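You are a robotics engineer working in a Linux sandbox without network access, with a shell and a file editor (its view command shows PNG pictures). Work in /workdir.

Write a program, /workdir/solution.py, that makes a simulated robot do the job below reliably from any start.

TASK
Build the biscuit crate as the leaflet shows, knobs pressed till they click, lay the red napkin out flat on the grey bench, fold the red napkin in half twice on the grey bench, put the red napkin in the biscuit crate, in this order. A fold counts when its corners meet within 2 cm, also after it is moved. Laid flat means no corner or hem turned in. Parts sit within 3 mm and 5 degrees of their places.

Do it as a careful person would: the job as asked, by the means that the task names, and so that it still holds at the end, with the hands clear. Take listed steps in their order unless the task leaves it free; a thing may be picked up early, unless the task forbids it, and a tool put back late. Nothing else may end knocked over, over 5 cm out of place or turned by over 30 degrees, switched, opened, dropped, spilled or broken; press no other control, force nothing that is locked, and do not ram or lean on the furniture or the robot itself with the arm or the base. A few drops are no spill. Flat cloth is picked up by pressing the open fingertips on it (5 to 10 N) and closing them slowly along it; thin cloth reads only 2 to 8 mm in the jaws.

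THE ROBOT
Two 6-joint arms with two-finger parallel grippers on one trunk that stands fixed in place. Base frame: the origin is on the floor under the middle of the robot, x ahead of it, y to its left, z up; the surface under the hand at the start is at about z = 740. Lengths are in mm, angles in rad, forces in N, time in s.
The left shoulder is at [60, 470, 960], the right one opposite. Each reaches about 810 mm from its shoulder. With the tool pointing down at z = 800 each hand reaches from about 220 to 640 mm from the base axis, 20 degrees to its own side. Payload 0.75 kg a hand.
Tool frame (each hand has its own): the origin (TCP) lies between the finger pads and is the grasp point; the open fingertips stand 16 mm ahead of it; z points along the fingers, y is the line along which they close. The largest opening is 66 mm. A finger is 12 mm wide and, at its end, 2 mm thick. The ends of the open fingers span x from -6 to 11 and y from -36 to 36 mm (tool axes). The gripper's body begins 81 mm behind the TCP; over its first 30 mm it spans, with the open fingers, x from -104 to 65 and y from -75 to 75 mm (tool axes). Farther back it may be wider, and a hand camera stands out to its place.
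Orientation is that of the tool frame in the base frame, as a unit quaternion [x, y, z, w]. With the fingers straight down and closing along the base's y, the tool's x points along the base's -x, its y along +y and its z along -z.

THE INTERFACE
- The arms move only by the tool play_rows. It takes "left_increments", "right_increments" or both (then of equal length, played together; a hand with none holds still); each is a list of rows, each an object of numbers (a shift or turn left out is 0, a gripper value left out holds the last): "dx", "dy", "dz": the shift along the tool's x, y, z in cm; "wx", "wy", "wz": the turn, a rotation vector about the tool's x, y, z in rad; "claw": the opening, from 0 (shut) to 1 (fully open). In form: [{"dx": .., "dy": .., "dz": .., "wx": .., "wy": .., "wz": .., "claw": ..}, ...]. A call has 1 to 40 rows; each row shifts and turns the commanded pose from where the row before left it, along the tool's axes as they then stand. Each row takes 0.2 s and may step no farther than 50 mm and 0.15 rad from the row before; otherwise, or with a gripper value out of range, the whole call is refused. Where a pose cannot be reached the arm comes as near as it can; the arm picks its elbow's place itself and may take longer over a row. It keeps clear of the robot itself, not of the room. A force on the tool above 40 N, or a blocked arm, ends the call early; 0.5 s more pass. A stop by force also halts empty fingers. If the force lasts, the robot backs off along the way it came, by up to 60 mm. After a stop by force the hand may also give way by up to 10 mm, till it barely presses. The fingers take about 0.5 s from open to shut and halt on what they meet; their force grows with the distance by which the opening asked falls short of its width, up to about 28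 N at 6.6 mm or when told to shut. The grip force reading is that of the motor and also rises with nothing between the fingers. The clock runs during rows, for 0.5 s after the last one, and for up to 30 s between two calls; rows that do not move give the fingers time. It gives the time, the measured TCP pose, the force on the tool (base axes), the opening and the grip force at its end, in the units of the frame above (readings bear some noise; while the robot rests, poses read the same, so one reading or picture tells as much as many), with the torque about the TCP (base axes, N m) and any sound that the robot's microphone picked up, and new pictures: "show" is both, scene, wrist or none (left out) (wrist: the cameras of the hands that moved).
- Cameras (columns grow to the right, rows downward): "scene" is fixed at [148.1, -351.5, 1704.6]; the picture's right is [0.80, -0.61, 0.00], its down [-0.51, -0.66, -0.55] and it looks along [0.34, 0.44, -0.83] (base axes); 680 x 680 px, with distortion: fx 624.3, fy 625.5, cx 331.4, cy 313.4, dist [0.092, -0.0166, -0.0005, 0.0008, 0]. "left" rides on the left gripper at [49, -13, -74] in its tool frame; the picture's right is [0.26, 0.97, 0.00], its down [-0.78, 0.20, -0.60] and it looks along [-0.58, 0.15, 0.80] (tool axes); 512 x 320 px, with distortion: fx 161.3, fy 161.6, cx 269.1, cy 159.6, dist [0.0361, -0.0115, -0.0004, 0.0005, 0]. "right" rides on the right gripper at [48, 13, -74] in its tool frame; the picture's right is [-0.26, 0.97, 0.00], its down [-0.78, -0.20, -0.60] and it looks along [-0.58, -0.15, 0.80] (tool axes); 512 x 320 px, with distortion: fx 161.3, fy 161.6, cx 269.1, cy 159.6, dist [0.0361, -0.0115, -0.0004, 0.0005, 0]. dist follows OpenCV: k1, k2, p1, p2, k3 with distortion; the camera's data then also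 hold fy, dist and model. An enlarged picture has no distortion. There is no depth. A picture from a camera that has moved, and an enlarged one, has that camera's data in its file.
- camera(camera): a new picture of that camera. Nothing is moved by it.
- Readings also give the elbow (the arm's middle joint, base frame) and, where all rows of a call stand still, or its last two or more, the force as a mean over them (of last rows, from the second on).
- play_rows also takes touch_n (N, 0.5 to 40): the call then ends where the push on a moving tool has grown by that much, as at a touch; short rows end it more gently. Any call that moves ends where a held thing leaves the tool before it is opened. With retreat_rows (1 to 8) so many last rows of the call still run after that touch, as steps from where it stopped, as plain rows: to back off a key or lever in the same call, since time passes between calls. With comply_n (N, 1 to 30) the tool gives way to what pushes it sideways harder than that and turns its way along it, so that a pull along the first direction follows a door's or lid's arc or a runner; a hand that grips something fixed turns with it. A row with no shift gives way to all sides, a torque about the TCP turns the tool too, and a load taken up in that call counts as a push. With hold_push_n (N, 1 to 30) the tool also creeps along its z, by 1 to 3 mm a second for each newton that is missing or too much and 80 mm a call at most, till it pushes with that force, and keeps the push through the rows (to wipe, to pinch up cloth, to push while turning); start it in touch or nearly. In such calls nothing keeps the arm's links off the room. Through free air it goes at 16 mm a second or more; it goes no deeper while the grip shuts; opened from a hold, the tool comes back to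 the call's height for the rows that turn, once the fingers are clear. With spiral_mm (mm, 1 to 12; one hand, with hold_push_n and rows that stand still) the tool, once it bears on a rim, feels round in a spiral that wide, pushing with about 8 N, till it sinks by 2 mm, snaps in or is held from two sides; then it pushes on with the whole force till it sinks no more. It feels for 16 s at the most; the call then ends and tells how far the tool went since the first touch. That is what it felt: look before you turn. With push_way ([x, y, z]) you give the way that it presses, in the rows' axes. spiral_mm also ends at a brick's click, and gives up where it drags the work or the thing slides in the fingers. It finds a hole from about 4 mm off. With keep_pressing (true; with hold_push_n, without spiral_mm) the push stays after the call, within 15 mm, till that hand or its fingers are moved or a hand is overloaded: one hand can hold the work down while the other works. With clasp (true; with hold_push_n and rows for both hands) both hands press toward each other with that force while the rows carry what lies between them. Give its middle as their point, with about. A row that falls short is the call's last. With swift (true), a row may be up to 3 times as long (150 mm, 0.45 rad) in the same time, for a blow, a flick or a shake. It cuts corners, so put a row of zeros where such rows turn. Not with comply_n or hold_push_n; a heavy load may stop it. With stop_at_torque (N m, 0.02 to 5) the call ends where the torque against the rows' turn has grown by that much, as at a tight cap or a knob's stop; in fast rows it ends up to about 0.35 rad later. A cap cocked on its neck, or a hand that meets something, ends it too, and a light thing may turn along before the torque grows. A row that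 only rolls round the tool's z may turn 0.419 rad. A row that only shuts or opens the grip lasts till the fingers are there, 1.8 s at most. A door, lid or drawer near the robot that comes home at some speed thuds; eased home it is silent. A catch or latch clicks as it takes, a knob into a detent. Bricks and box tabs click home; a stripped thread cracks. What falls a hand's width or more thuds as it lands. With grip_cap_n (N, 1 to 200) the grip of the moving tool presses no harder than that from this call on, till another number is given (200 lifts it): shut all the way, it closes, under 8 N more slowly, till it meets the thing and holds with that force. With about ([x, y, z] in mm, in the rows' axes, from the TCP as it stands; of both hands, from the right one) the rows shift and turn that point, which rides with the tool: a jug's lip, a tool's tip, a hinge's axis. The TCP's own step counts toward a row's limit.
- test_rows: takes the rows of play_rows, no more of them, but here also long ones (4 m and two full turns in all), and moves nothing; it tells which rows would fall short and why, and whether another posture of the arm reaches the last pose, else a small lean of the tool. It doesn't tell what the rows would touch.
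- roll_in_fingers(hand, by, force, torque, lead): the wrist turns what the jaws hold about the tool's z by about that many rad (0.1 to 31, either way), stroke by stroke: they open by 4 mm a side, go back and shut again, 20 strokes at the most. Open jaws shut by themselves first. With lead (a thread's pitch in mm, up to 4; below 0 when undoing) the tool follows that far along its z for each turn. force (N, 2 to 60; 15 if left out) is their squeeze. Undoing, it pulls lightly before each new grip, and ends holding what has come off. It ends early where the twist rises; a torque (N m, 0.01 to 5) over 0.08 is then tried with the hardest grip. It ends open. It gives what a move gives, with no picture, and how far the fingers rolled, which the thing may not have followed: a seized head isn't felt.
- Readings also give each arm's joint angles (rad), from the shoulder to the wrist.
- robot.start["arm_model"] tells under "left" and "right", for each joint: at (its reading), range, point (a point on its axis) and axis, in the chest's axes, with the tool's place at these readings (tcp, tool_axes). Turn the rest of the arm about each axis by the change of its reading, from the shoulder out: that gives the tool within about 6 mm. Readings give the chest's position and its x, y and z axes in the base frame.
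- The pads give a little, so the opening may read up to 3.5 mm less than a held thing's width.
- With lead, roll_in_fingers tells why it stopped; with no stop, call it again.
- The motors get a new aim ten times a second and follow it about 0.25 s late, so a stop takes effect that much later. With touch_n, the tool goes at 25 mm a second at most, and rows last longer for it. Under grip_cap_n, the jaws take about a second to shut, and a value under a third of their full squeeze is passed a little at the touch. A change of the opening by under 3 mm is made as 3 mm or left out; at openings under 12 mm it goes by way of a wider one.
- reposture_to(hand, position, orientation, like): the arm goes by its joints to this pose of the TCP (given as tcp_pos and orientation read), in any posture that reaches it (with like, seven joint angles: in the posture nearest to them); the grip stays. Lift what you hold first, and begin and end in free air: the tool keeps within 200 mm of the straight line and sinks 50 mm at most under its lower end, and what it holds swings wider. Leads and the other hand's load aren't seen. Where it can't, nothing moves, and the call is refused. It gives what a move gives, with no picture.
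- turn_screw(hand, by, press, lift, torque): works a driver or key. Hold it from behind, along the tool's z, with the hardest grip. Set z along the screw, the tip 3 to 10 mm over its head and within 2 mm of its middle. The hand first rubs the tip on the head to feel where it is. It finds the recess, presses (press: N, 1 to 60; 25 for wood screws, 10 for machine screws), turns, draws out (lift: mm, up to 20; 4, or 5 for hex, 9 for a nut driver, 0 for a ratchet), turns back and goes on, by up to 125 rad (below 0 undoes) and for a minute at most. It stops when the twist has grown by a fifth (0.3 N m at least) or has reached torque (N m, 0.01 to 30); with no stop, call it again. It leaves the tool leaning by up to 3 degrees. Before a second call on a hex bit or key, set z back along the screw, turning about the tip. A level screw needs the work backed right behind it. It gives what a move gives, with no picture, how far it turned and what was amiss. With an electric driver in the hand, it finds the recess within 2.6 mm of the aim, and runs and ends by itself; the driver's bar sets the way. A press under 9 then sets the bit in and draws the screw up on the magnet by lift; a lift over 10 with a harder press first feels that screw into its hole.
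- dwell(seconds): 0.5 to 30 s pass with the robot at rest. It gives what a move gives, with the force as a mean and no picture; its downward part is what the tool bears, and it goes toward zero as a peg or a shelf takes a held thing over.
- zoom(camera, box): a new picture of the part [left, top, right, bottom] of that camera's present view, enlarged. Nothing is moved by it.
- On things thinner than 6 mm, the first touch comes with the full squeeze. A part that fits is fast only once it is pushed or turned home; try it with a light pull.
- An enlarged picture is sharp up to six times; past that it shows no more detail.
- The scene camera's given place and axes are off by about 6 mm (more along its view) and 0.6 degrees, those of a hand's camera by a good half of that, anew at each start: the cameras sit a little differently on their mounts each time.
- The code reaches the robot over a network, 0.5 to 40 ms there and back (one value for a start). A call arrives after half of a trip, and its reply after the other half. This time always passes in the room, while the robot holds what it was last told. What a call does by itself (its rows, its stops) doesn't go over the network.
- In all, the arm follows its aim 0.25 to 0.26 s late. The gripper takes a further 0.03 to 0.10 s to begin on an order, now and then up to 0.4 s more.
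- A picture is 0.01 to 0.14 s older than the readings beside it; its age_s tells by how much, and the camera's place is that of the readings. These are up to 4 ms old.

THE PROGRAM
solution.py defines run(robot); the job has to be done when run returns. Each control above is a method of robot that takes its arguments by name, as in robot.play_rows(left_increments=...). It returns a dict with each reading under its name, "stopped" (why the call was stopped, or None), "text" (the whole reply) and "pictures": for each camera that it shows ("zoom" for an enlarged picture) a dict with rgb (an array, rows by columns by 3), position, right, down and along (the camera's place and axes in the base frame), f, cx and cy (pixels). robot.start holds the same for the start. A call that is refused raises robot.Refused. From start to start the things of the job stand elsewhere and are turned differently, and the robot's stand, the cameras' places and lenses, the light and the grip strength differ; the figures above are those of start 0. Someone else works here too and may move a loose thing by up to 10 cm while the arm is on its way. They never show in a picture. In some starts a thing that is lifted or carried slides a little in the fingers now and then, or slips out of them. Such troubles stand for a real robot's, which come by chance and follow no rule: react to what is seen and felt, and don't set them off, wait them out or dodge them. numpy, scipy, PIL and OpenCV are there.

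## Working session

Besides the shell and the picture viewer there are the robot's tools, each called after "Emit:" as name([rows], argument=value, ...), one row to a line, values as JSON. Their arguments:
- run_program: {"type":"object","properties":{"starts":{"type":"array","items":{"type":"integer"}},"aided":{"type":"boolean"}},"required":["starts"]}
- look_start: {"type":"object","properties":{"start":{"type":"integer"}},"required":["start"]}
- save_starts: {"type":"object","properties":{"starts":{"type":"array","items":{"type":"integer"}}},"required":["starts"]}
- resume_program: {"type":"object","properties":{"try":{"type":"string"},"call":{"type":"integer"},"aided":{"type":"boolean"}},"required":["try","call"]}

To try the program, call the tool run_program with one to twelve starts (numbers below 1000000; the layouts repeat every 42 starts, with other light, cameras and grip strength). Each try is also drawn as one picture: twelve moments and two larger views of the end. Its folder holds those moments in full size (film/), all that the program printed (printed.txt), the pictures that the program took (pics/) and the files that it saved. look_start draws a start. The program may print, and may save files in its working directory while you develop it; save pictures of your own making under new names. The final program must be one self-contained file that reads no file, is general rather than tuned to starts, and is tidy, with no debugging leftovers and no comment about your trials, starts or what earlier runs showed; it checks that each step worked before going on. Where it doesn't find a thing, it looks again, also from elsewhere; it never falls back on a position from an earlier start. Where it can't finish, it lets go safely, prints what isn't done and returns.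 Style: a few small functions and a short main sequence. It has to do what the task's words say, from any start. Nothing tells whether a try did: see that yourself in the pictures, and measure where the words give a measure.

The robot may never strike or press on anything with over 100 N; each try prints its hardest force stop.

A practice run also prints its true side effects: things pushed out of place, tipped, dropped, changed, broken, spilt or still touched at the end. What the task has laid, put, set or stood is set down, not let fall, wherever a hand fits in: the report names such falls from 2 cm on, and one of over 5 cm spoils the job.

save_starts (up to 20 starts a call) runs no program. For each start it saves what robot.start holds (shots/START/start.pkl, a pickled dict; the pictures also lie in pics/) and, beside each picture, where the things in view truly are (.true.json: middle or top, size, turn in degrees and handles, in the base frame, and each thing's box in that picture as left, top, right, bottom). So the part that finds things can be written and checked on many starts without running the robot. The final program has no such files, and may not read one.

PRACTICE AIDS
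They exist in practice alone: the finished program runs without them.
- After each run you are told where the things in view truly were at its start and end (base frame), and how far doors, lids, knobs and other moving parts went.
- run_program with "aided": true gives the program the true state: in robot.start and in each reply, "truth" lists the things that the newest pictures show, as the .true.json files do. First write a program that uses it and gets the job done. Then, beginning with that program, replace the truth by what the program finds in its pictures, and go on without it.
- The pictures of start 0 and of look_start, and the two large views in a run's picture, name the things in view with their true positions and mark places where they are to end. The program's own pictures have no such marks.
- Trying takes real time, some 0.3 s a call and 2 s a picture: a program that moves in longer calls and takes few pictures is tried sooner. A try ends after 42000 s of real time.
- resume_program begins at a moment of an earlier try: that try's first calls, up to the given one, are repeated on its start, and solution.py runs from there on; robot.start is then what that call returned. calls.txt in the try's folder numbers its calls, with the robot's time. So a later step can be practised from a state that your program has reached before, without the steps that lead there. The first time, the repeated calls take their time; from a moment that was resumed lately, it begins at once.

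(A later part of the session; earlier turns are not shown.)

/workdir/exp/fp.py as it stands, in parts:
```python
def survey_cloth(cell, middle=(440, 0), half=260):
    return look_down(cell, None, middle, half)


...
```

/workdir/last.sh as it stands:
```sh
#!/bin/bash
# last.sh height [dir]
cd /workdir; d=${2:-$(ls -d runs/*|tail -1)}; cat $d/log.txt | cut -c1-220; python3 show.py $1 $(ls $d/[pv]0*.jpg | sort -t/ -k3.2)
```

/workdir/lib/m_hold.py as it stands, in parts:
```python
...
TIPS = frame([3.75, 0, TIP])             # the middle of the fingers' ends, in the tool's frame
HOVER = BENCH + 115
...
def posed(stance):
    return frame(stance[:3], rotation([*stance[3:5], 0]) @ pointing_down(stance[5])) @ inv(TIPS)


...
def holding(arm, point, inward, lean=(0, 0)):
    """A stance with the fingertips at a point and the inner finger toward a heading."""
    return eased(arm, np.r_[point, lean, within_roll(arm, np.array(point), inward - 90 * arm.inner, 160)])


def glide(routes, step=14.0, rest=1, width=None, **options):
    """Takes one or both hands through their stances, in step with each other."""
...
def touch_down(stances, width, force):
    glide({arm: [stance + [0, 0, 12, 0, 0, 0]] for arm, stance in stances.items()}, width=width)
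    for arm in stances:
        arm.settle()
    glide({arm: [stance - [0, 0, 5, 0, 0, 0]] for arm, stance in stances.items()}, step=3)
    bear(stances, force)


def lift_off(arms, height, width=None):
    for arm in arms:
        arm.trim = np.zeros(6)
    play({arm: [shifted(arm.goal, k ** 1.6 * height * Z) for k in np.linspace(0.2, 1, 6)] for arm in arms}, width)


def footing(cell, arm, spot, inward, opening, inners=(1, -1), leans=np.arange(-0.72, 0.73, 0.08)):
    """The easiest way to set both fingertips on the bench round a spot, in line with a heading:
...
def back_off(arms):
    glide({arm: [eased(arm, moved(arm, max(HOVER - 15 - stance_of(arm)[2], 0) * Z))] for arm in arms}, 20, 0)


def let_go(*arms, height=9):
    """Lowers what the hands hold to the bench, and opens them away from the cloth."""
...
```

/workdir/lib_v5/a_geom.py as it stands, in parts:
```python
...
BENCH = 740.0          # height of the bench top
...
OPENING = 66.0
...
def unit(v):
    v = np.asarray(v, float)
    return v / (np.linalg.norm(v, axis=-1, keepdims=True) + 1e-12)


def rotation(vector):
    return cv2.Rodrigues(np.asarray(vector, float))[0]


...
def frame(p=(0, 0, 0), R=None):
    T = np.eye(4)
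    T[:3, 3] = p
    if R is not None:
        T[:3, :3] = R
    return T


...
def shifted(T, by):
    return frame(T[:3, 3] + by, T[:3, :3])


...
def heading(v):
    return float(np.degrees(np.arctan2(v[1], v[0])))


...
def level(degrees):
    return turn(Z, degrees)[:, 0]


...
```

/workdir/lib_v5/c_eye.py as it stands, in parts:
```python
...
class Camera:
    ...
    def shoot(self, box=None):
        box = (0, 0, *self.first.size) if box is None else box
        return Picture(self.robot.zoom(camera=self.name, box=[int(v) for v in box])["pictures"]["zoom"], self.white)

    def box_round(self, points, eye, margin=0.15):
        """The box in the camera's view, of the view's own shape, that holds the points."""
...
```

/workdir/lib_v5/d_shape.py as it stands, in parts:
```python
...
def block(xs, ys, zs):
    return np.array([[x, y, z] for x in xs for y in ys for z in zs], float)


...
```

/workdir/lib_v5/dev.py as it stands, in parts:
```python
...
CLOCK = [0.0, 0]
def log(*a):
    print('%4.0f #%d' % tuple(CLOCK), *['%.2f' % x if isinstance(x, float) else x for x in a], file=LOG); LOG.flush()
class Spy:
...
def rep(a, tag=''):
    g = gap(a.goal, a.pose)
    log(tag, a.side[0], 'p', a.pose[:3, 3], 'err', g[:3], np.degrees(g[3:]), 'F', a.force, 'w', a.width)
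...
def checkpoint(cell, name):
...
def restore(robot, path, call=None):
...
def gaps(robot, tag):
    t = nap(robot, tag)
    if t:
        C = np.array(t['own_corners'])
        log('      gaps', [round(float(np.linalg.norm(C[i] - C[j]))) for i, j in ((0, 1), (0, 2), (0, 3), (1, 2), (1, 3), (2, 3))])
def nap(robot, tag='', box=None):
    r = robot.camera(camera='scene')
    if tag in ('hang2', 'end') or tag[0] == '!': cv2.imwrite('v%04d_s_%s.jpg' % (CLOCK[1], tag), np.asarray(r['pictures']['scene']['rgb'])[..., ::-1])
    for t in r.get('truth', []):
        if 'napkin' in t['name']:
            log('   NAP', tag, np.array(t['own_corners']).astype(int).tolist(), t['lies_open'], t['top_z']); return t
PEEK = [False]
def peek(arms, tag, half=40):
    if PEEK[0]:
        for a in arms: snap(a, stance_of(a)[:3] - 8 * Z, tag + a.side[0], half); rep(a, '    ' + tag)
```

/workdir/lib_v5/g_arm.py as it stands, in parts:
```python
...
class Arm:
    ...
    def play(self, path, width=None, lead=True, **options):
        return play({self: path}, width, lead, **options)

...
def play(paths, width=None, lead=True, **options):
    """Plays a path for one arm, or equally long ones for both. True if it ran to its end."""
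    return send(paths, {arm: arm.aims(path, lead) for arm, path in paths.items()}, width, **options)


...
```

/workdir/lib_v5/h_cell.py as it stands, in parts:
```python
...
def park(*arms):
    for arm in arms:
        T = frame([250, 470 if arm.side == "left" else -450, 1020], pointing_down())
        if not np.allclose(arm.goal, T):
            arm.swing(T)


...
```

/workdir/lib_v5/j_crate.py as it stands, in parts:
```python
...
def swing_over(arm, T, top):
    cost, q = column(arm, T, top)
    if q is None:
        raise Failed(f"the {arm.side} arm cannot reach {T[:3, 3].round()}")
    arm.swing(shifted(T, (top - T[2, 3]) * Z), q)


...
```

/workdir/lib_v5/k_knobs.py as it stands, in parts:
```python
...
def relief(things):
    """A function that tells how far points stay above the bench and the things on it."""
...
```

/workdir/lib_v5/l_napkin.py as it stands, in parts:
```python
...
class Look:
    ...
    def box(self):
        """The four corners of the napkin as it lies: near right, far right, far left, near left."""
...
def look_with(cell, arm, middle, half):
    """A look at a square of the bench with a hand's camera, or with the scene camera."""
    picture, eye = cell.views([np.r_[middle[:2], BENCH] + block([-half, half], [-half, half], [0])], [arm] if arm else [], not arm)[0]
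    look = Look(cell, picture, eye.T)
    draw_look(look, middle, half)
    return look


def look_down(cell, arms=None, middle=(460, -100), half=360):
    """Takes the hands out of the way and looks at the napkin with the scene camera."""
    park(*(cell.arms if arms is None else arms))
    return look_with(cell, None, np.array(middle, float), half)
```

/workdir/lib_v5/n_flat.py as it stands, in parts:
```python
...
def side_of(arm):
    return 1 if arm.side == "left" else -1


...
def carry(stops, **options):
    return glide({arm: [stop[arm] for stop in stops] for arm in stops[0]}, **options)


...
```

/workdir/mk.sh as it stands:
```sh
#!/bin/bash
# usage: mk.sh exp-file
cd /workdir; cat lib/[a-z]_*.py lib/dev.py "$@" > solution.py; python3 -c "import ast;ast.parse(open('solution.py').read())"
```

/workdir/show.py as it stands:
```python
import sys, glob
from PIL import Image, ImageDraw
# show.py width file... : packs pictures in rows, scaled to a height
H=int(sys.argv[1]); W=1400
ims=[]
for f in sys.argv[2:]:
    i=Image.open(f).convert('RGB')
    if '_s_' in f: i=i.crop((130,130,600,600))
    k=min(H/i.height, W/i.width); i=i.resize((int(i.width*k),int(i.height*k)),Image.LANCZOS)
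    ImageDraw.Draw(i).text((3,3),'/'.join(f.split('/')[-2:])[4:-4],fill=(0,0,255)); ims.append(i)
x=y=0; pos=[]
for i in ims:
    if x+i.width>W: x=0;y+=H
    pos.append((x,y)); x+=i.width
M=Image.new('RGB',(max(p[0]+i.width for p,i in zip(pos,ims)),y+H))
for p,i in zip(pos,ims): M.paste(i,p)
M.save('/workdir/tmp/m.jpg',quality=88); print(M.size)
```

View /workdir/tmp/m.jpg

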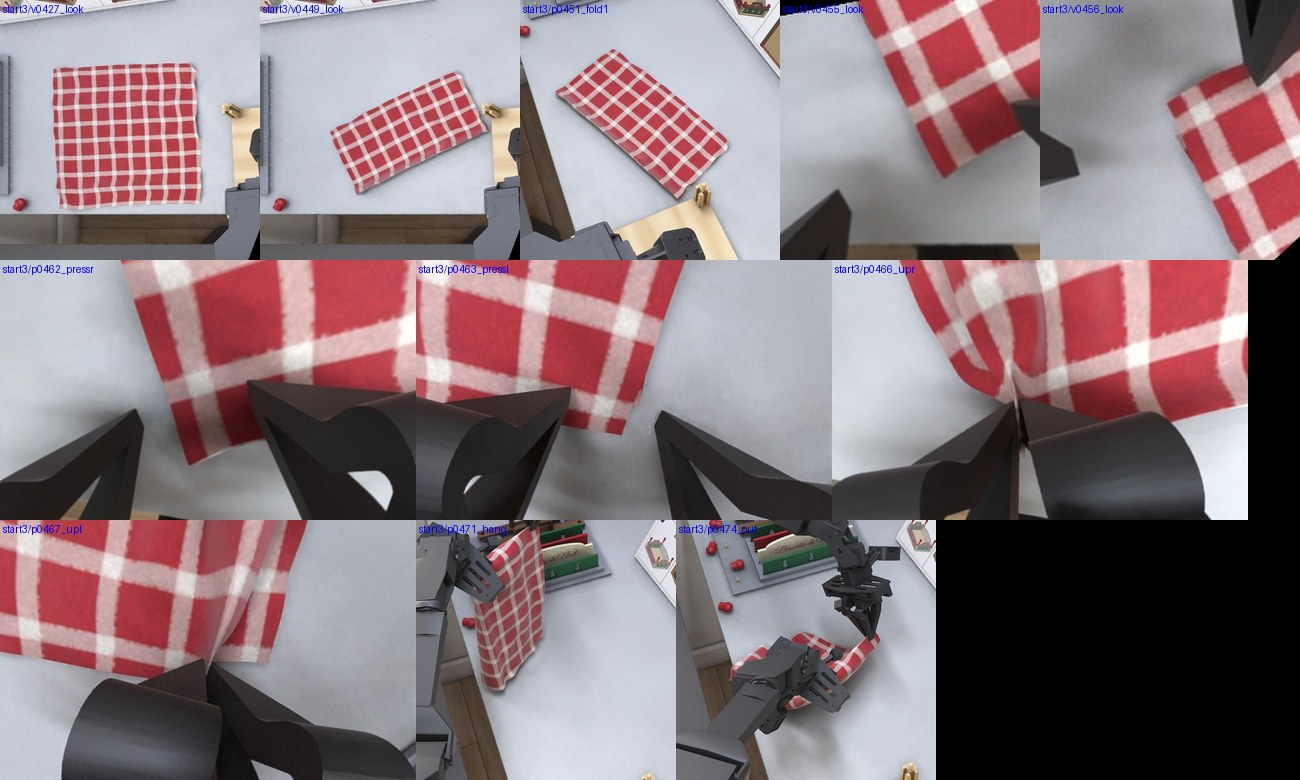

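```bash
cd /workdir; sed -i "s/or tag\[0\] == '!'/or tag[:1] == '!'/" lib/dev.py; cat > exp/fs.py <<'E'


def scoop2(cell, arm, hem, depth, drop, lean=None, inner=None, force=3, cap=0.3, tag=''):
    point, inward = hem; opening = depth + 16
    plan = lambda point, inners: footing(cell, arm, point + (depth / 2 - 7) * level(inward), inward, opening, inners, *([[lean]] if lean is not None else []))
    cost, stance, arm.inner = plan(point, [inner] if inner else (1, -1))
    swing_over(arm, posed(stance), HOVER)
    glide({arm: [stance + [0, 0, 55, 0, 0, 0]]}, 20, 2, OPENING)
    edge = look_with(cell, arm, point, 60).edge(*hem)
    if edge is None:
        log('no edge'); back_off([arm]); return False
    stance = plan(edge, [arm.inner])[1]
    axis = np.cross(level(inward), Z)
    tilt = lambda w: np.arcsin(min(drop / max(w, 1), cap))
    stance[3:5] += tilt(opening) * axis[:2]
    touch_down({arm: stance}, opening, force)
    peek([arm], 'press' + tag)
    T0 = arm.goal
    across = T0[:3, 1] * arm.inner
    pin = (T0 @ TIPS)[:3, 3] + opening / 2 * across
    def at(w):
        turned = frame(pin, rotation((tilt(w) - tilt(opening)) * axis)) @ frame(-pin)
        return turned @ shifted(T0, (opening - w) / 2 * across)
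    ws = []
    for w in (opening * 0.75, opening * 0.55, opening * 0.38):
        arm.play([at(w)] * 2, w, lead=False, grip_cap_n=40); ws.append(arm.width)
    peek([arm], 'half' + tag)
    arm.play([at(opening * 0.2), at(4), at(4), at(4), at(4)], 0, lead=False, grip_cap_n=40); ws.append(arm.width)
    lift_off([arm], 25, 0)
    log('TRIAL', tag, arm.side, 'depth', depth, 'drop', drop, 'force', force, ws, arm.width); gaps(cell.robot, 'up'); peek([arm], 'up' + tag)
    let_go(arm, height=11)
E
cat > exp/f2.py <<'E'


def run(robot):
    robot = Spy(robot)
    cell = restore(robot, '/workdir/runs/046_start3/fold1.pkl'); L, R = cell.arms
    cell.room_over = relief(cell.things)
    PEEK[0] = True
    for (dl, pl), (dr, pr) in (((34, 2.5), (42, 3.5)), ((42, 2.0), (34, 4.5))):
        look = survey_cloth(cell)
        C = look.box(); C = np.roll(C, -np.argmax(C @ level(150)), 0); log('corners', C.ravel())
        across = unit(C[3] + C[2] - C[1] - C[0]); way = heading(across) - 90
        scoop2(cell, L, (C[3] - 26 * across, way), dl, pl); park(L)
        scoop2(cell, R, (C[2] - 30 * across, way + 180), dr, pr)
    look = survey_cloth(cell); gaps(robot, 'end')
E
./mk.sh exp/fp.py exp/fs.py exp/f2.py
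```

```text
(no output)
```

Emit:
resume_program(try="046_start3", call=451, aided=true)

```text
start 3: the program ran to its end; ended at 753 s after 88 calls; force stops 0; side effects: none; picture: runs/047_start3/film.png
truly, at the start (base frame, mm): crate base middle [493.0, 64.0, 779.0], turned -78.0 degrees; green fir side middle [475.0, 405.0, 773.0], turned 0.0 degrees; red star side middle [475.0, 370.0, 773.0], turned 0.0 degrees; cream arched side middle [475.0, 335.0, 784.0], turned 0.0 degrees; green fir side middle [475.0, 300.0, 773.0], turned 0.0 degrees; handle rail middle [475.0, 486.0, 781.0], turned 0.0 degrees; handle rail middle [475.0, 443.0, 781.0], turned 0.0 degrees; red corner knob middle [303.0, 489.0, 759.0], turned -78.0 degrees; red corner knob middle [277.0, 421.0, 752.0], turned 149.0 degrees; red corner knob middle [320.0, 347.0, 759.0], turned -102.0 degrees; red corner knob middle [268.0, 248.0, 750.0], turned -119.0 degrees; red napkin middle [428.0, -245.0, 756.0], its own corners [[388.0, -284.0, 741.0], [329.0, -239.0, 754.0], [415.0, -145.0, 741.0], [532.0, -329.0, 741.0]], 35% lying open; grey bench top [645.0, 30.0, 740.0], turned 90.0 degrees; biscuit crate top [493.0, 64.0, 749.0], turned -78.0 degrees; crate parts board middle [450.0, 390.0, 750.0], turned -90.0 degrees
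truly, at the end (base frame, mm): crate base middle [366.0, -367.0, 779.0], turned -87.0 degrees; green fir side middle [475.0, 405.0, 773.0], turned 0.0 degrees; red star side middle [475.0, 370.0, 773.0], turned 0.0 degrees; cream arched side middle [475.0, 335.0, 784.0], turned 0.0 degrees; green fir side middle [475.0, 300.0, 773.0], turned 0.0 degrees; handle rail middle [475.0, 486.0, 781.0], turned 0.0 degrees; handle rail middle [475.0, 443.0, 781.0], turned 0.0 degrees; red corner knob middle [303.0, 489.0, 759.0], turned -78.0 degrees; red corner knob middle [277.0, 421.0, 752.0], turned 149.0 degrees; red corner knob middle [320.0, 347.0, 759.0], turned -102.0 degrees; red corner knob middle [268.0, 248.0, 750.0], turned -119.0 degrees; red napkin middle [437.0, -33.0, 743.0], its own corners [[429.0, 138.0, 756.0], [578.0, -127.0, 754.0], [579.0, -135.0, 741.0], [412.0, 133.0, 747.0]], 48% lying open; grey bench top [645.0, 30.0, 740.0], turned 90.0 degrees; crate parts board middle [450.0, 390.0, 750.0], turned -90.0 degrees
```

```bash
cd /workdir; ./last.sh 200
```

```text
   0 #452 corners [ 292.2   74.7  741.   438.7 -228.3  741.   581.2 -156.2  741.   436.7  145.1  741. ]
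 665 #460     press l p [420.6 126.2 756.9] err [-0.9  0.6 -0. ] [ 0.1  0.2 -0.1] F [-1.3 -0.3 12.1] w 50.20
 668 #462    STOP play_rows stopped in row 2 (left hand): the held thing left the tool; the commanded pose is now the measured one
 668 #464     half l p [427.8 116.7 756.9] err [-0.   3.9  0.1] [ 0.6  0.5 -0. ] F [ 0.9  0.7 16.6] w 18.80
 672 #466 TRIAL  left depth 34 drop 2.50 force 3 [39.0, 27.1, 18.8, 1.9] 1.80
 672 #467    NAP up [[443, 116, 775], [569, -137, 753], [567, -145, 741], [430, 106, 764]] 0.46 776.00
 672 #467       gaps [283, 291, 20, 15, 280, 287]
 672 #468     up l p [429.  109.7 778.5] err [-1.   1.2 -3.4] [ 0.5  0.5 -0.1] F [ 0.7  0.6 -5.7] w 1.80
 689 #481     press r p [ 542.6 -148.4  757.9] err [-1.1  0.1 -0.1] [0.  0.1 0.2] F [ 2.6  1.8 14.3] w 57.80
 693 #484    STOP play_rows stopped in row 2 (right hand): the held thing left the tool; the commanded pose is now the measured one
 693 #485     half r p [ 544.2 -149.3  757.7] err [0. 0. 0.] [0. 0. 0.] F [7.1 2.8 4. ] w 19.90
 697 #487 TRIAL  right depth 42 drop 3.50 force 3 [45.0, 34.0, 19.9, 1.8] 1.80
 697 #488    NAP up [[436, 135, 749], [554, -123, 762], [563, -119, 741], [420, 123, 752]] 0.46 774.00
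 697 #488       gaps [284, 284, 20, 23, 280, 281]
 697 #489     up r p [ 532.4 -128.1  779.7] err [-0.9 -0.1 -3.7] [-0.3 -0.1  0.1] F [12.8  8.3 -5.7] w 1.80
 705 #495 corners [ 288.8   84.6  741.   449.  -219.1  741.   587.7 -133.2  741.   431.   146.   741. ]
 715 #503     press l p [419.3 120.6 756.7] err [ 0.1 -0.   0. ] [-0.1  0.  -0.2] F [ 4.2 -3.1 13.8] w 58.30
 718 #507     half l p [428.2 106.8 757. ] err [1.1 1.2 0.3] [-0.2 -0.1  0.1] F [-3.1  3.5  8.3] w 21.40
 721 #509 TRIAL  left depth 42 drop 2.00 force 3 [43.6, 32.4, 21.4, 4.0] 1.80
 721 #510    NAP up [[431, 109, 793], [569, -130, 751], [573, -140, 741], [415, 100, 785]] 0.46 794.00
 721 #510       gaps [279, 291, 20, 15, 279, 291]
 721 #511     up l p [426.7 102.1 777.8] err [-3.1  1.7 -3.6] [ 0.3  0.7 -0.3] F [ 2.3 -2.  -6.4] w 1.80
 739 #524     press r p [ 557.6 -142.8  758.5] err [-0.6 -0.9 -0.1] [-0.   0.3 -0.4] F [-6.6 -3.9 13.9] w 49.50
 742 #528     half r p [ 561.  -147.5  758.3] err [  9.1 -17.3   0.2] [-1.  -0.4 -0.8] F [ 5.7 -6.9 13.6] w 19.90
 745 #530 TRIAL  right depth 34 drop 4.50 force 3 [38.2, 28.5, 19.9, 1.6] 1.60
 745 #531    NAP up [[429, 138, 756], [562, -117, 783], [575, -127, 741], [412, 133, 747]] 0.47 783.00
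 745 #531       gaps [289, 303, 20, 45, 294, 307]
 745 #532     up r p [ 548.8 -125.5  782.3] err [-0.1 -0.8 -2.2] [-0.1  0.3 -0.1] F [-0.6 -0.5 -5.2] w 1.60
 753 #539    NAP end [[429, 138, 756], [578, -127, 754], [579, -135, 741], [412, 133, 747]] 0.48 760.00
 753 #539       gaps [304, 312, 20, 15, 309, 316]
(1360, 800)
```

View /workdir/tmp/m.jpg

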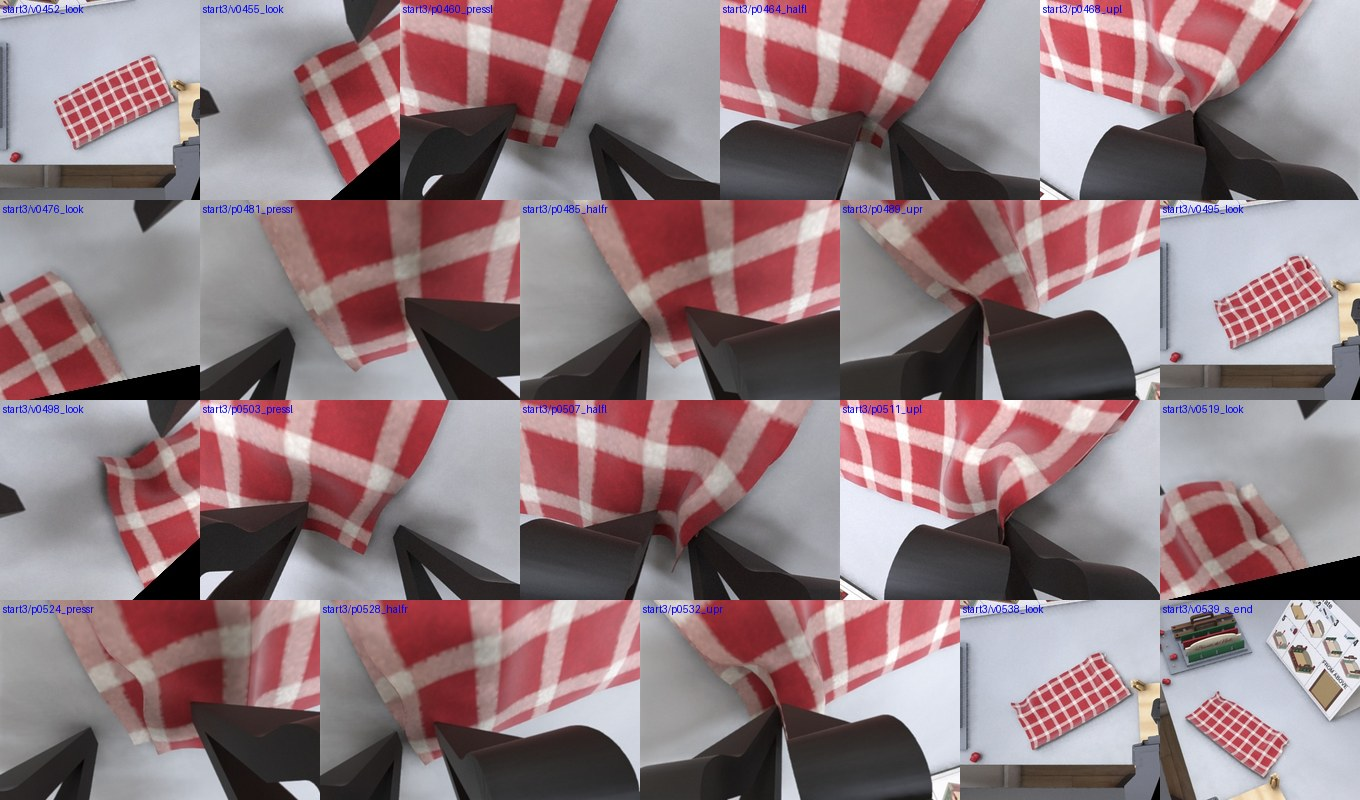

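```bash
cd /workdir; cat > exp/f2.py <<'E'


def pinch_trial(cell, arm, spot, way, opening, force, cap, rows):
    cost, stance, arm.inner = footing(cell, arm, spot, way, opening)
    swing_over(arm, posed(stance), HOVER)
    glide({arm: [stance + [0, 0, 55, 0, 0, 0]]}, 20, 0, OPENING)
    touch_down({arm: stance}, opening, force)
    rep(arm, 'press')
    ws = []
    for w in rows:
        arm.play([arm.goal] * 3, w, lead=False, grip_cap_n=cap); ws.append(arm.width)
    lift_off([arm], 16, 0); ws.append(arm.width); gaps(cell.robot, 'shut')
    lift_off([arm], 45, 0); ws.append(arm.width)
    log('TRIAL', arm.side, opening, force, cap, rows, ws); gaps(cell.robot, 'up'); peek([arm], 'up', 70)
    touch_down({arm: stance}, 0, 2)
    arm.play([arm.goal] * 5, np.linspace(0.3, 1.2, 5).clip(0, 66 / opening) * opening, lead=False, grip_cap_n=40)
    lift_off([arm], 100); park(arm); gaps(cell.robot, 'after')


def run(robot):
    robot = Spy(robot)
    cell = restore(robot, '/workdir/runs/046_start3/fold1.pkl'); L, R = cell.arms
    cell.room_over = relief(cell.things)
    PEEK[0] = True
    look = survey_cloth(cell)
    C = look.box(); C = np.roll(C, -np.argmax(C @ level(150)), 0); log('corners', C.ravel())
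    across = unit(C[3] + C[2] - C[1] - C[0]); way = heading(across) - 90
    pl, pr = C[3] + 85 * level(way) - 38 * across, C[2] - 85 * level(way) - 38 * across
    pinch_trial(cell, L, pl, way, 42, 9, 40, [0, 0])
    pinch_trial(cell, R, pr, way, 42, 16, 40, [0, 0])
    pinch_trial(cell, L, pl, way, 62, 6, 7, [0, 0, 0])
    pinch_trial(cell, R, pr, way, 62, 1.5, 40, [0, 0])
    look = survey_cloth(cell)
E
./mk.sh exp/fp.py exp/f2.py
```

```text
(no output)
```

Emit:
resume_program(try="046_start3", call=451, aided=true)

```text
start 3: the program ran to its end; ended at 784 s after 87 calls; force stops 0; side effects: none; picture: runs/048_start3/film.png
truly, at the start (base frame, mm): crate base middle [493.0, 64.0, 779.0], turned -78.0 degrees; green fir side middle [475.0, 405.0, 773.0], turned 0.0 degrees; red star side middle [475.0, 370.0, 773.0], turned 0.0 degrees; cream arched side middle [475.0, 335.0, 784.0], turned 0.0 degrees; green fir side middle [475.0, 300.0, 773.0], turned 0.0 degrees; handle rail middle [475.0, 486.0, 781.0], turned 0.0 degrees; handle rail middle [475.0, 443.0, 781.0], turned 0.0 degrees; red corner knob middle [303.0, 489.0, 759.0], turned -78.0 degrees; red corner knob middle [277.0, 421.0, 752.0], turned 149.0 degrees; red corner knob middle [320.0, 347.0, 759.0], turned -102.0 degrees; red corner knob middle [268.0, 248.0, 750.0], turned -119.0 degrees; red napkin middle [428.0, -245.0, 756.0], its own corners [[388.0, -284.0, 741.0], [329.0, -239.0, 754.0], [415.0, -145.0, 741.0], [532.0, -329.0, 741.0]], 35% lying open; grey bench top [645.0, 30.0, 740.0], turned 90.0 degrees; biscuit crate top [493.0, 64.0, 749.0], turned -78.0 degrees; crate parts board middle [450.0, 390.0, 750.0], turned -90.0 degrees
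truly, at the end (base frame, mm): crate base middle [366.0, -367.0, 779.0], turned -87.0 degrees; green fir side middle [475.0, 405.0, 773.0], turned 0.0 degrees; red star side middle [475.0, 370.0, 773.0], turned 0.0 degrees; cream arched side middle [475.0, 335.0, 784.0], turned 0.0 degrees; green fir side middle [475.0, 300.0, 773.0], turned 0.0 degrees; handle rail middle [475.0, 486.0, 781.0], turned 0.0 degrees; handle rail middle [475.0, 443.0, 781.0], turned 0.0 degrees; red corner knob middle [303.0, 489.0, 759.0], turned -78.0 degrees; red corner knob middle [277.0, 421.0, 752.0], turned 149.0 degrees; red corner knob middle [320.0, 347.0, 759.0], turned -102.0 degrees; red corner knob middle [268.0, 248.0, 750.0], turned -119.0 degrees; red napkin middle [455.0, -30.0, 746.0], its own corners [[475.0, 101.0, 744.0], [561.0, -108.0, 748.0], [575.0, -129.0, 741.0], [441.0, 125.0, 747.0]], 42% lying open; grey bench top [645.0, 30.0, 740.0], turned 90.0 degrees; biscuit crate top [366.0, -367.0, 749.0], turned -87.0 degrees; crate parts board middle [450.0, 390.0, 750.0], turned -90.0 degrees
```

```bash
cd /workdir; ./last.sh 280
```

```text
   0 #452 corners [ 292.2   74.7  741.   438.7 -228.4  741.   581.2 -156.2  741.   437.2  144.1  741. ]
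 665 #458 press l p [433.6  47.5 758. ] err [-0.3 -0.3 -0. ] [ 0.  -0.5 -0.2] F [-1.2  1.3 17.1] w 41.50
 674 #462    NAP shut [[448, 127, 747], [572, -129, 753], [568, -147, 741], [418, 137, 741]] 0.48 772.00
 674 #462       gaps [285, 299, 32, 22, 308, 321]
 675 #463 TRIAL left 42 9 40 [0, 0] [6.9, 6.9, 1.8, 1.8]
 675 #464    NAP up [[471, 83, 742], [574, -113, 752], [568, -147, 741], [418, 137, 741]] 0.47 818.00
 675 #464       gaps [222, 250, 76, 36, 295, 321]
 675 #465     up l p [433.5  47.8 818.5] err [-0.4 -0.1 -0.6] [-0.   0.2 -0. ] F [ 0.1  0.6 -6.4] w 1.80
 688 #473    NAP after [[453, 115, 744], [573, -103, 751], [566, -129, 741], [402, 156, 741]] 0.49 762.00
 688 #473       gaps [249, 269, 66, 29, 311, 329]
 697 #479 press r p [509.4 -96.9 757.5] err [ 0.  -0.1 -0.4] [ 0.  -0.3 -0.2] F [11.8  8.8 27.3] w 41.90
 706 #483    NAP shut [[456, 112, 741], [566, -106, 760], [570, -129, 741], [406, 152, 741]] 0.48 772.00
 706 #483       gaps [245, 267, 64, 30, 304, 325]
 708 #484 TRIAL right 42 16 40 [0, 0] [3.1, 3.1, 1.9, 1.9]
 708 #485    NAP up [[458, 114, 741], [558, -102, 775], [572, -129, 741], [406, 152, 741]] 0.47 816.00
 708 #485       gaps [240, 268, 64, 46, 298, 326]
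 708 #486     up r p [506.7 -95.2 817. ] err [-2.8  1.7 -1.9] [-0.   0.3  0.1] F [-1.   0.2 -5.8] w 1.90
 719 #494    NAP after [[463, 105, 741], [562, -129, 753], [579, -147, 741], [417, 139, 741]] 0.48 759.00
 719 #494       gaps [254, 277, 57, 28, 305, 329]
 729 #500 press l p [433.5  47.7 757.9] err [-0.4 -0.2 -0.1] [ 0.  -0.4 -0.4] F [  7.3 -10.5  15.4] w 61.80
 739 #505    NAP shut [[480, 68, 745], [563, -109, 750], [578, -129, 741], [447, 111, 741]] 0.44 782.00
 739 #505       gaps [196, 220, 54, 27, 249, 273]
 740 #506 TRIAL left 62 6 7 [0, 0, 0] [8.7, 8.7, 8.7, 3.4, 3.4]
 740 #507    NAP up [[479, 68, 790], [562, -94, 750], [576, -115, 741], [459, 51, 741]] 0.39 824.00
 740 #507       gaps [186, 213, 56, 27, 178, 203]
 740 #508     up l p [433.3  48.2 818.1] err [-0.6  0.4 -0.9] [0.1 0.2 0.1] F [-0.6  1.2 -6. ] w 3.40
 752 #516    NAP after [[465, 102, 747], [565, -101, 749], [578, -120, 741], [434, 133, 750]] 0.45 772.00
 752 #516       gaps [226, 249, 44, 24, 268, 291]
 762 #522 press r p [509.6 -96.4 757.7] err [ 0.2  0.4 -0.1] [ 0.2 -0.1 -0.1] F [-0.5 -1.5  9. ] w 61.60
 770 #526    NAP shut [[465, 111, 741], [555, -94, 772], [563, -105, 766], [431, 136, 748]] 0.43 792.00
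 770 #526       gaps [226, 239, 43, 15, 262, 275]
 772 #527 TRIAL right 62 1.50 40 [0, 0] [5.5, 5.5, 2.2, 2.2]
 772 #528    NAP up [[476, 100, 741], [556, -93, 819], [562, -108, 811], [442, 125, 744]] 0.38 839.00
 772 #528       gaps [223, 236, 42, 18, 257, 271]
 772 #529     up r p [507.2 -96.  816.7] err [-2.2  0.9 -2.1] [-0.2  0.3  0.2] F [-0.9 -0.9 -7. ] w 2.20
 784 #537    NAP after [[475, 101, 744], [561, -108, 748], [575, -129, 741], [441, 125, 747]] 0.42 768.00
 784 #537       gaps [226, 251, 42, 26, 262, 287]
(1176, 560)
```

View /workdir/tmp/m.jpg

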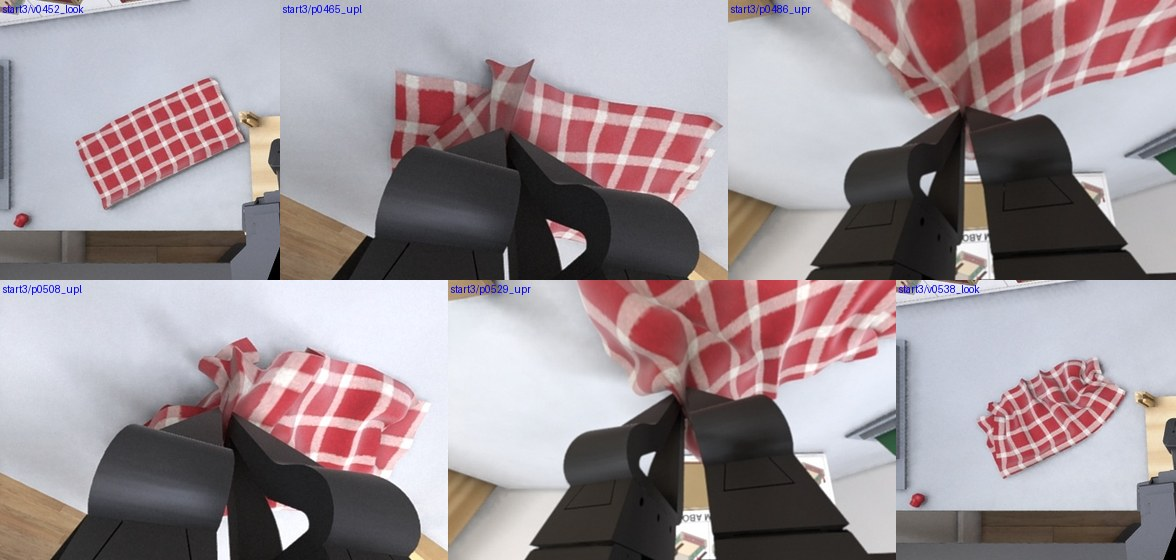

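```bash
cd /workdir; cat > exp/fp.py <<'E'


def survey_cloth(cell, middle=(440, 0), half=260):
    return look_down(cell, None, middle, half)


def zoomed(cell, at, tag, half=200):
    pic = cell.scene.shoot(cell.scene.box_round(np.asarray(at) + block([-half, half], [-half, half], [0]), cell.scene_eye, 0))
    cv2.imwrite('p%04d_%s.jpg' % (CLOCK[1], tag), pic.rgb[..., ::-1])


def pinch(cell, spots, inward, opening, force, cap, inners, splay=0):
    stances = {}
    for arm, spot in spots.items():
        cost, stances[arm], arm.inner = footing(cell, arm, spot, inward, opening, [inners[arm]], [-side_of(arm) * splay])
        log('  plan', arm.side, cost, stances[arm], arm.inner)
        swing_over(arm, posed(stances[arm]), HOVER)
    glide({arm: [stance + [0, 0, 55, 0, 0, 0]] for arm, stance in stances.items()}, 20, 0, OPENING)
    touch_down(stances, opening, force)
    peek(spots, 'press')
    play({arm: [arm.goal] * 3 for arm in spots}, 0, False, grip_cap_n=cap)
    w = [arm.width for arm in spots]
    play({arm: [arm.goal] * 3 for arm in spots}, 0, False, grip_cap_n=40)
    w += [arm.width for arm in spots]
    lift_off(spots, 16, 0)
    log('  PINCHED', opening, w, [arm.width for arm in spots]); peek(spots, 'up'); gaps(cell.robot, 'pinched')
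    if all(arm.width > 1 for arm in spots):
        return True
    let_go(*spots)
    return False


def bar(cell, centre, inward, half, up, splay=0, pitch=0):
    return {arm: holding(arm, np.r_[centre[:2], BENCH + up] + side_of(arm) * half * level(inward + 90), inward,
                         (-side_of(arm) * splay * level(inward) + pitch * level(inward - 90))[:2]) for arm in cell.arms}


def fold_one(cell, look, offset):
    L, R = cell.arms
    C = look.box(); log('corners', C.ravel())
    n = unit(C[3] + C[2] - C[1] - C[0]); way = heading(n) - 90
    spots = {R: (C[0] + C[1]) / 2 + 24 * n + offset * level(way), L: (C[2] + C[3]) / 2 - 24 * n + offset * level(way)}
    if not pinch(cell, spots, way, 42, 3, 40, {L: 1, R: -1}): return False
    half = np.linalg.norm(spots[L] - spots[R]) / 2
    end = np.array([286 + 20, -45, 0])
    at = lambda *stops: [bar(cell, end + back * X, 0, half, up, 0, pitch) for back, up, pitch in stops]
    carry([bar(cell, C.mean(0), way, half, 120)] + at((200, 185, 0)), step=14, rest=4); gaps(cell.robot, 'hang')
    carry(at((200, 150, 0), (180, 130, 0), (130, 90, 0.2)), step=8); gaps(cell.robot, 'mid')
    carry(at((90, 45, 0.25), (55, 16, 0.25)), step=8); gaps(cell.robot, 'laid')
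    carry(at((30, 8, 0.25), (0, 8, 0.25)), step=6); gaps(cell.robot, 'dragged')
    let_go(L, R, height=8)
    return True


def fold_two(cell, look):
    L, R = cell.arms
    C = look.box(); log('corners', C.ravel())
    n = unit(C[1] + C[2] - C[3] - C[0]); way = heading(n) + 90
    spots = {L: (C[0] + C[3]) / 2 + 14 * n, R: (C[1] + C[2]) / 2 - 22 * n}
    if not pinch(cell, spots, way, 62, 2.5, 7, {L: -1, R: 1}, 0.12): return False
    half, middle = np.linalg.norm(spots[L] - spots[R]) / 2, (spots[L] + spots[R]) / 2
    end = np.array([middle[0], -125, 0])
    at = lambda *stops: [bar(cell, end + back * Y, 90, half, up, 0.12) for back, up in stops]
    carry([bar(cell, middle, way, half, 110, 0.12)] + at((180, 175)), step=14, rest=4); gaps(cell.robot, 'hang'); zoomed(cell, middle + 100 * Z, 'hang')
    carry(at((180, 140), (162, 120), (115, 82), (78, 42), (45, 17)), step=8); gaps(cell.robot, 'laid')
    carry(at((25, 12), (0, 12)), step=6); gaps(cell.robot, 'dragged'); peek([L, R], 'dragged')
    let_go(L, R, height=12)
    return True
E
cat > exp/f1.py <<'E'


def run(robot):
    robot = Spy(robot)
    cell = restore(robot, '/workdir/runs/039_start3/flat.pkl'); L, R = cell.arms
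    cell.room_over = relief(cell.things)
    for _ in range(3):
        look = survey_cloth(cell); gaps(robot, 'flat')
        if fold_one(cell, look, 6): break
    look = survey_cloth(cell); gaps(robot, 'fold1'); zoomed(cell, look.points.mean(0), 'fold1')
    checkpoint(cell, 'fold1')
    PEEK[0] = True
    done = fold_two(cell, look)
    look = survey_cloth(cell); gaps(robot, 'fold2'); zoomed(cell, look.points.mean(0), 'fold2', 120)
    checkpoint(cell, 'fold2')
E
./mk.sh exp/fp.py exp/f1.py
```

```text
(no output)
```

Emit:
resume_program(try="039_start3", call=426, aided=true)

```text
start 3: the program ran to its end; ended at 737 s after 85 calls; force stops 0; side effects: none; picture: runs/049_start3/film.png
truly, at the start (base frame, mm): crate base middle [493.0, 64.0, 779.0], turned -78.0 degrees; green fir side middle [475.0, 405.0, 773.0], turned 0.0 degrees; red star side middle [475.0, 370.0, 773.0], turned 0.0 degrees; cream arched side middle [475.0, 335.0, 784.0], turned 0.0 degrees; green fir side middle [475.0, 300.0, 773.0], turned 0.0 degrees; handle rail middle [475.0, 486.0, 781.0], turned 0.0 degrees; handle rail middle [475.0, 443.0, 781.0], turned 0.0 degrees; red corner knob middle [303.0, 489.0, 759.0], turned -78.0 degrees; red corner knob middle [277.0, 421.0, 752.0], turned 149.0 degrees; red corner knob middle [320.0, 347.0, 759.0], turned -102.0 degrees; red corner knob middle [268.0, 248.0, 750.0], turned -119.0 degrees; red napkin middle [428.0, -245.0, 756.0], its own corners [[388.0, -284.0, 741.0], [329.0, -239.0, 754.0], [415.0, -145.0, 741.0], [532.0, -329.0, 741.0]], 35% lying open; grey bench top [645.0, 30.0, 740.0], turned 90.0 degrees; biscuit crate top [493.0, 64.0, 749.0], turned -78.0 degrees; crate parts board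 middle [450.0, 390.0, 750.0], turned -90.0 degrees
truly, at the end (base frame, mm): crate base middle [366.0, -367.0, 779.0], turned -87.0 degrees; green fir side middle [475.0, 405.0, 773.0], turned 0.0 degrees; red star side middle [475.0, 370.0, 773.0], turned 0.0 degrees; cream arched side middle [475.0, 335.0, 784.0], turned 0.0 degrees; green fir side middle [475.0, 300.0, 773.0], turned 0.0 degrees; handle rail middle [475.0, 486.0, 781.0], turned 0.0 degrees; handle rail middle [475.0, 443.0, 781.0], turned 0.0 degrees; red corner knob middle [303.0, 489.0, 759.0], turned -78.0 degrees; red corner knob middle [277.0, 421.0, 752.0], turned 149.0 degrees; red corner knob middle [320.0, 347.0, 759.0], turned -102.0 degrees; red corner knob middle [268.0, 248.0, 750.0], turned -119.0 degrees; red napkin middle [372.0, -50.0, 746.0], its own corners [[460.0, 13.0, 741.0], [422.0, -5.0, 740.0], [452.0, 21.0, 742.0], [437.0, 33.0, 741.0]], 25% lying open; grey bench top [645.0, 30.0, 740.0], turned 90.0 degrees; crate parts board middle [450.0, 390.0, 750.0], turned -90.0 degrees
```

```bash
cd /workdir; ./last.sh 260
```

```text
   0 #428    NAP flat [[580, 178, 742], [585, -145, 751], [268, -159, 741], [257, 164, 741]] 0.96 751.00
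   0 #428       gaps [323, 459, 323, 317, 451, 323]
   0 #428 corners [ 269.7 -165.1  741.   596.  -150.3  741.   584.   181.4  741.   254.5  162.5  741. ]
   0 #428   plan right 0.09 [ 437.9 -133.5  742.     0.     0.    92.4] -1
 617 #429   plan left 0.08 [426.2 148.2 742.    0.    0.  -87.6] 1
 636 #439    STOP play_rows stopped in row 5 (left hand): the held thing left the tool; the commanded pose is now the measured one
 636 #439   PINCHED 42 [6.0, 5.8, 6.0, 5.8] [1.9, 0.0]
 636 #440    NAP pinched [[587, 169, 742], [571, -158, 751], [292, -165, 741], [269, 160, 741]] 0.92 770.00
 636 #440       gaps [328, 446, 318, 279, 439, 326]
 646 #448    NAP flat [[587, 168, 742], [572, -158, 751], [283, -159, 741], [269, 160, 741]] 0.92 761.00
 646 #448       gaps [326, 446, 318, 289, 439, 319]
 646 #448 corners [ 283.2 -163.   741.   584.4 -158.2  741.   591.2  172.   741.   271.1  159.9  741. ]
 646 #448   plan right 0.09 [ 439.6 -136.5  742.     0.     0.    90.5] -1
 648 #449   plan left 0.09 [437.3 142.  742.    0.    0.  -89.5] 1
 667 #459   PINCHED 42 [6.3, 1.6, 6.3, 1.8] [1.9, 1.6]
 667 #460    NAP pinched [[579, 161, 742], [557, -162, 751], [322, -163, 742], [290, 163, 741]] 0.81 778.00
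 667 #460       gaps [324, 414, 289, 235, 421, 328]
 672 #462    NAP hang [[501, 120, 808], [508, -207, 805], [493, -208, 798], [486, 113, 777]] 0.13 948.00
 672 #462       gaps [327, 328, 35, 17, 322, 322]
 676 #464    NAP mid [[502, 123, 741], [501, -198, 745], [467, -209, 741], [496, 109, 741]] 0.26 854.00
 676 #464       gaps [321, 334, 15, 36, 307, 319]
 680 #466    NAP laid [[502, 118, 741], [483, -210, 751], [465, -209, 741], [496, 113, 741]] 0.46 780.00
 680 #466       gaps [329, 329, 8, 21, 323, 323]
 683 #468    NAP dragged [[450, 118, 742], [431, -209, 753], [433, -204, 741], [445, 118, 741]] 0.46 772.00
 683 #468       gaps [328, 322, 5, 13, 328, 322]
 692 #476    NAP fold1 [[448, 122, 742], [432, -206, 753], [434, -202, 741], [443, 121, 741]] 0.48 770.00
 692 #476       gaps [329, 324, 5, 13, 327, 323]
 692 #477 CHECKPOINT fold1
 692 #477 corners [ 291.7 -201.5  741.   441.6 -213.2  741.   453.2  122.5  741.   299.1  127.3  741. ]
 692 #477   plan left 0.51 [ 309.4  -37.9  742.6   -0.    -0.1 -183.1] -1
 694 #478   plan right 2.21 [425.4 -44.1 742.6   0.    0.1  -3.1] 1
 705 #486     press l p [304.3 -39.5 759.6] err [ 0.6 -1.9 -0. ] [-0.4 -0.4 -0.1] F [-0.2  1.8  8.1] w 61.60
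 705 #487     press r p [430.4 -43.4 756.4] err [-0.6  1.  -0.2] [0.2 0.1 0.1] F [ 9.3  9.3 13.4] w 62.10
 714 #490   PINCHED 62 [12.0, 13.0, 3.4, 4.6] [3.3, 3.8]
 714 #491     up l p [303.9 -35.3 774.2] err [ 0.2  2.2 -1.4] [ 0.4 -0.1 -0. ] F [ 3.7 -7.2 -6.2] w 3.30
 714 #492     up r p [429.2 -42.7 771.5] err [-1.8  1.7 -1.1] [0.1 0.2 0.1] F [ 5.   5.7 -3.8] w 3.80
 714 #493    NAP pinched [[451, 83, 743], [425, -184, 753], [430, -183, 741], [432, 104, 741]] 0.41 774.00
 714 #493       gaps [268, 267, 28, 13, 288, 287]
 719 #495    NAP hang [[448, 63, 793], [441, 42, 771], [439, 56, 768], [422, 62, 764]] 0.07 932.00
 719 #495       gaps [31, 27, 39, 14, 28, 18]
 726 #498    NAP laid [[451, 44, 742], [414, 17, 740], [443, 51, 742], [426, 65, 741]] 0.21 774.00
 726 #498       gaps [46, 11, 33, 45, 49, 22]
 727 #500    NAP dragged [[452, 39, 742], [415, 14, 740], [443, 46, 742], [427, 59, 741]] 0.22 770.00
 727 #500       gaps [45, 11, 32, 43, 47, 21]
 727 #501     dragged l p [303.8 -81.  768.5] err [ 2.8 37.5  3.8] [11.1  4.4  0.7] F [1.6 0.  4. ] w 3.30
 727 #502     dragged r p [429.  -89.6 769.3] err [-2.2 35.4  1.9] [ 1.  -0.8  0.2] F [-3.5 -3.   3.4] w 3.90
 736 #510    NAP fold2 [[460, 13, 741], [422, -5, 740], [452, 21, 742], [437, 33, 741]] 0.25 766.00
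 736 #510       gaps [42, 11, 30, 40, 41, 19]
 736 #511 CHECKPOINT fold2
(1248, 1040)
```

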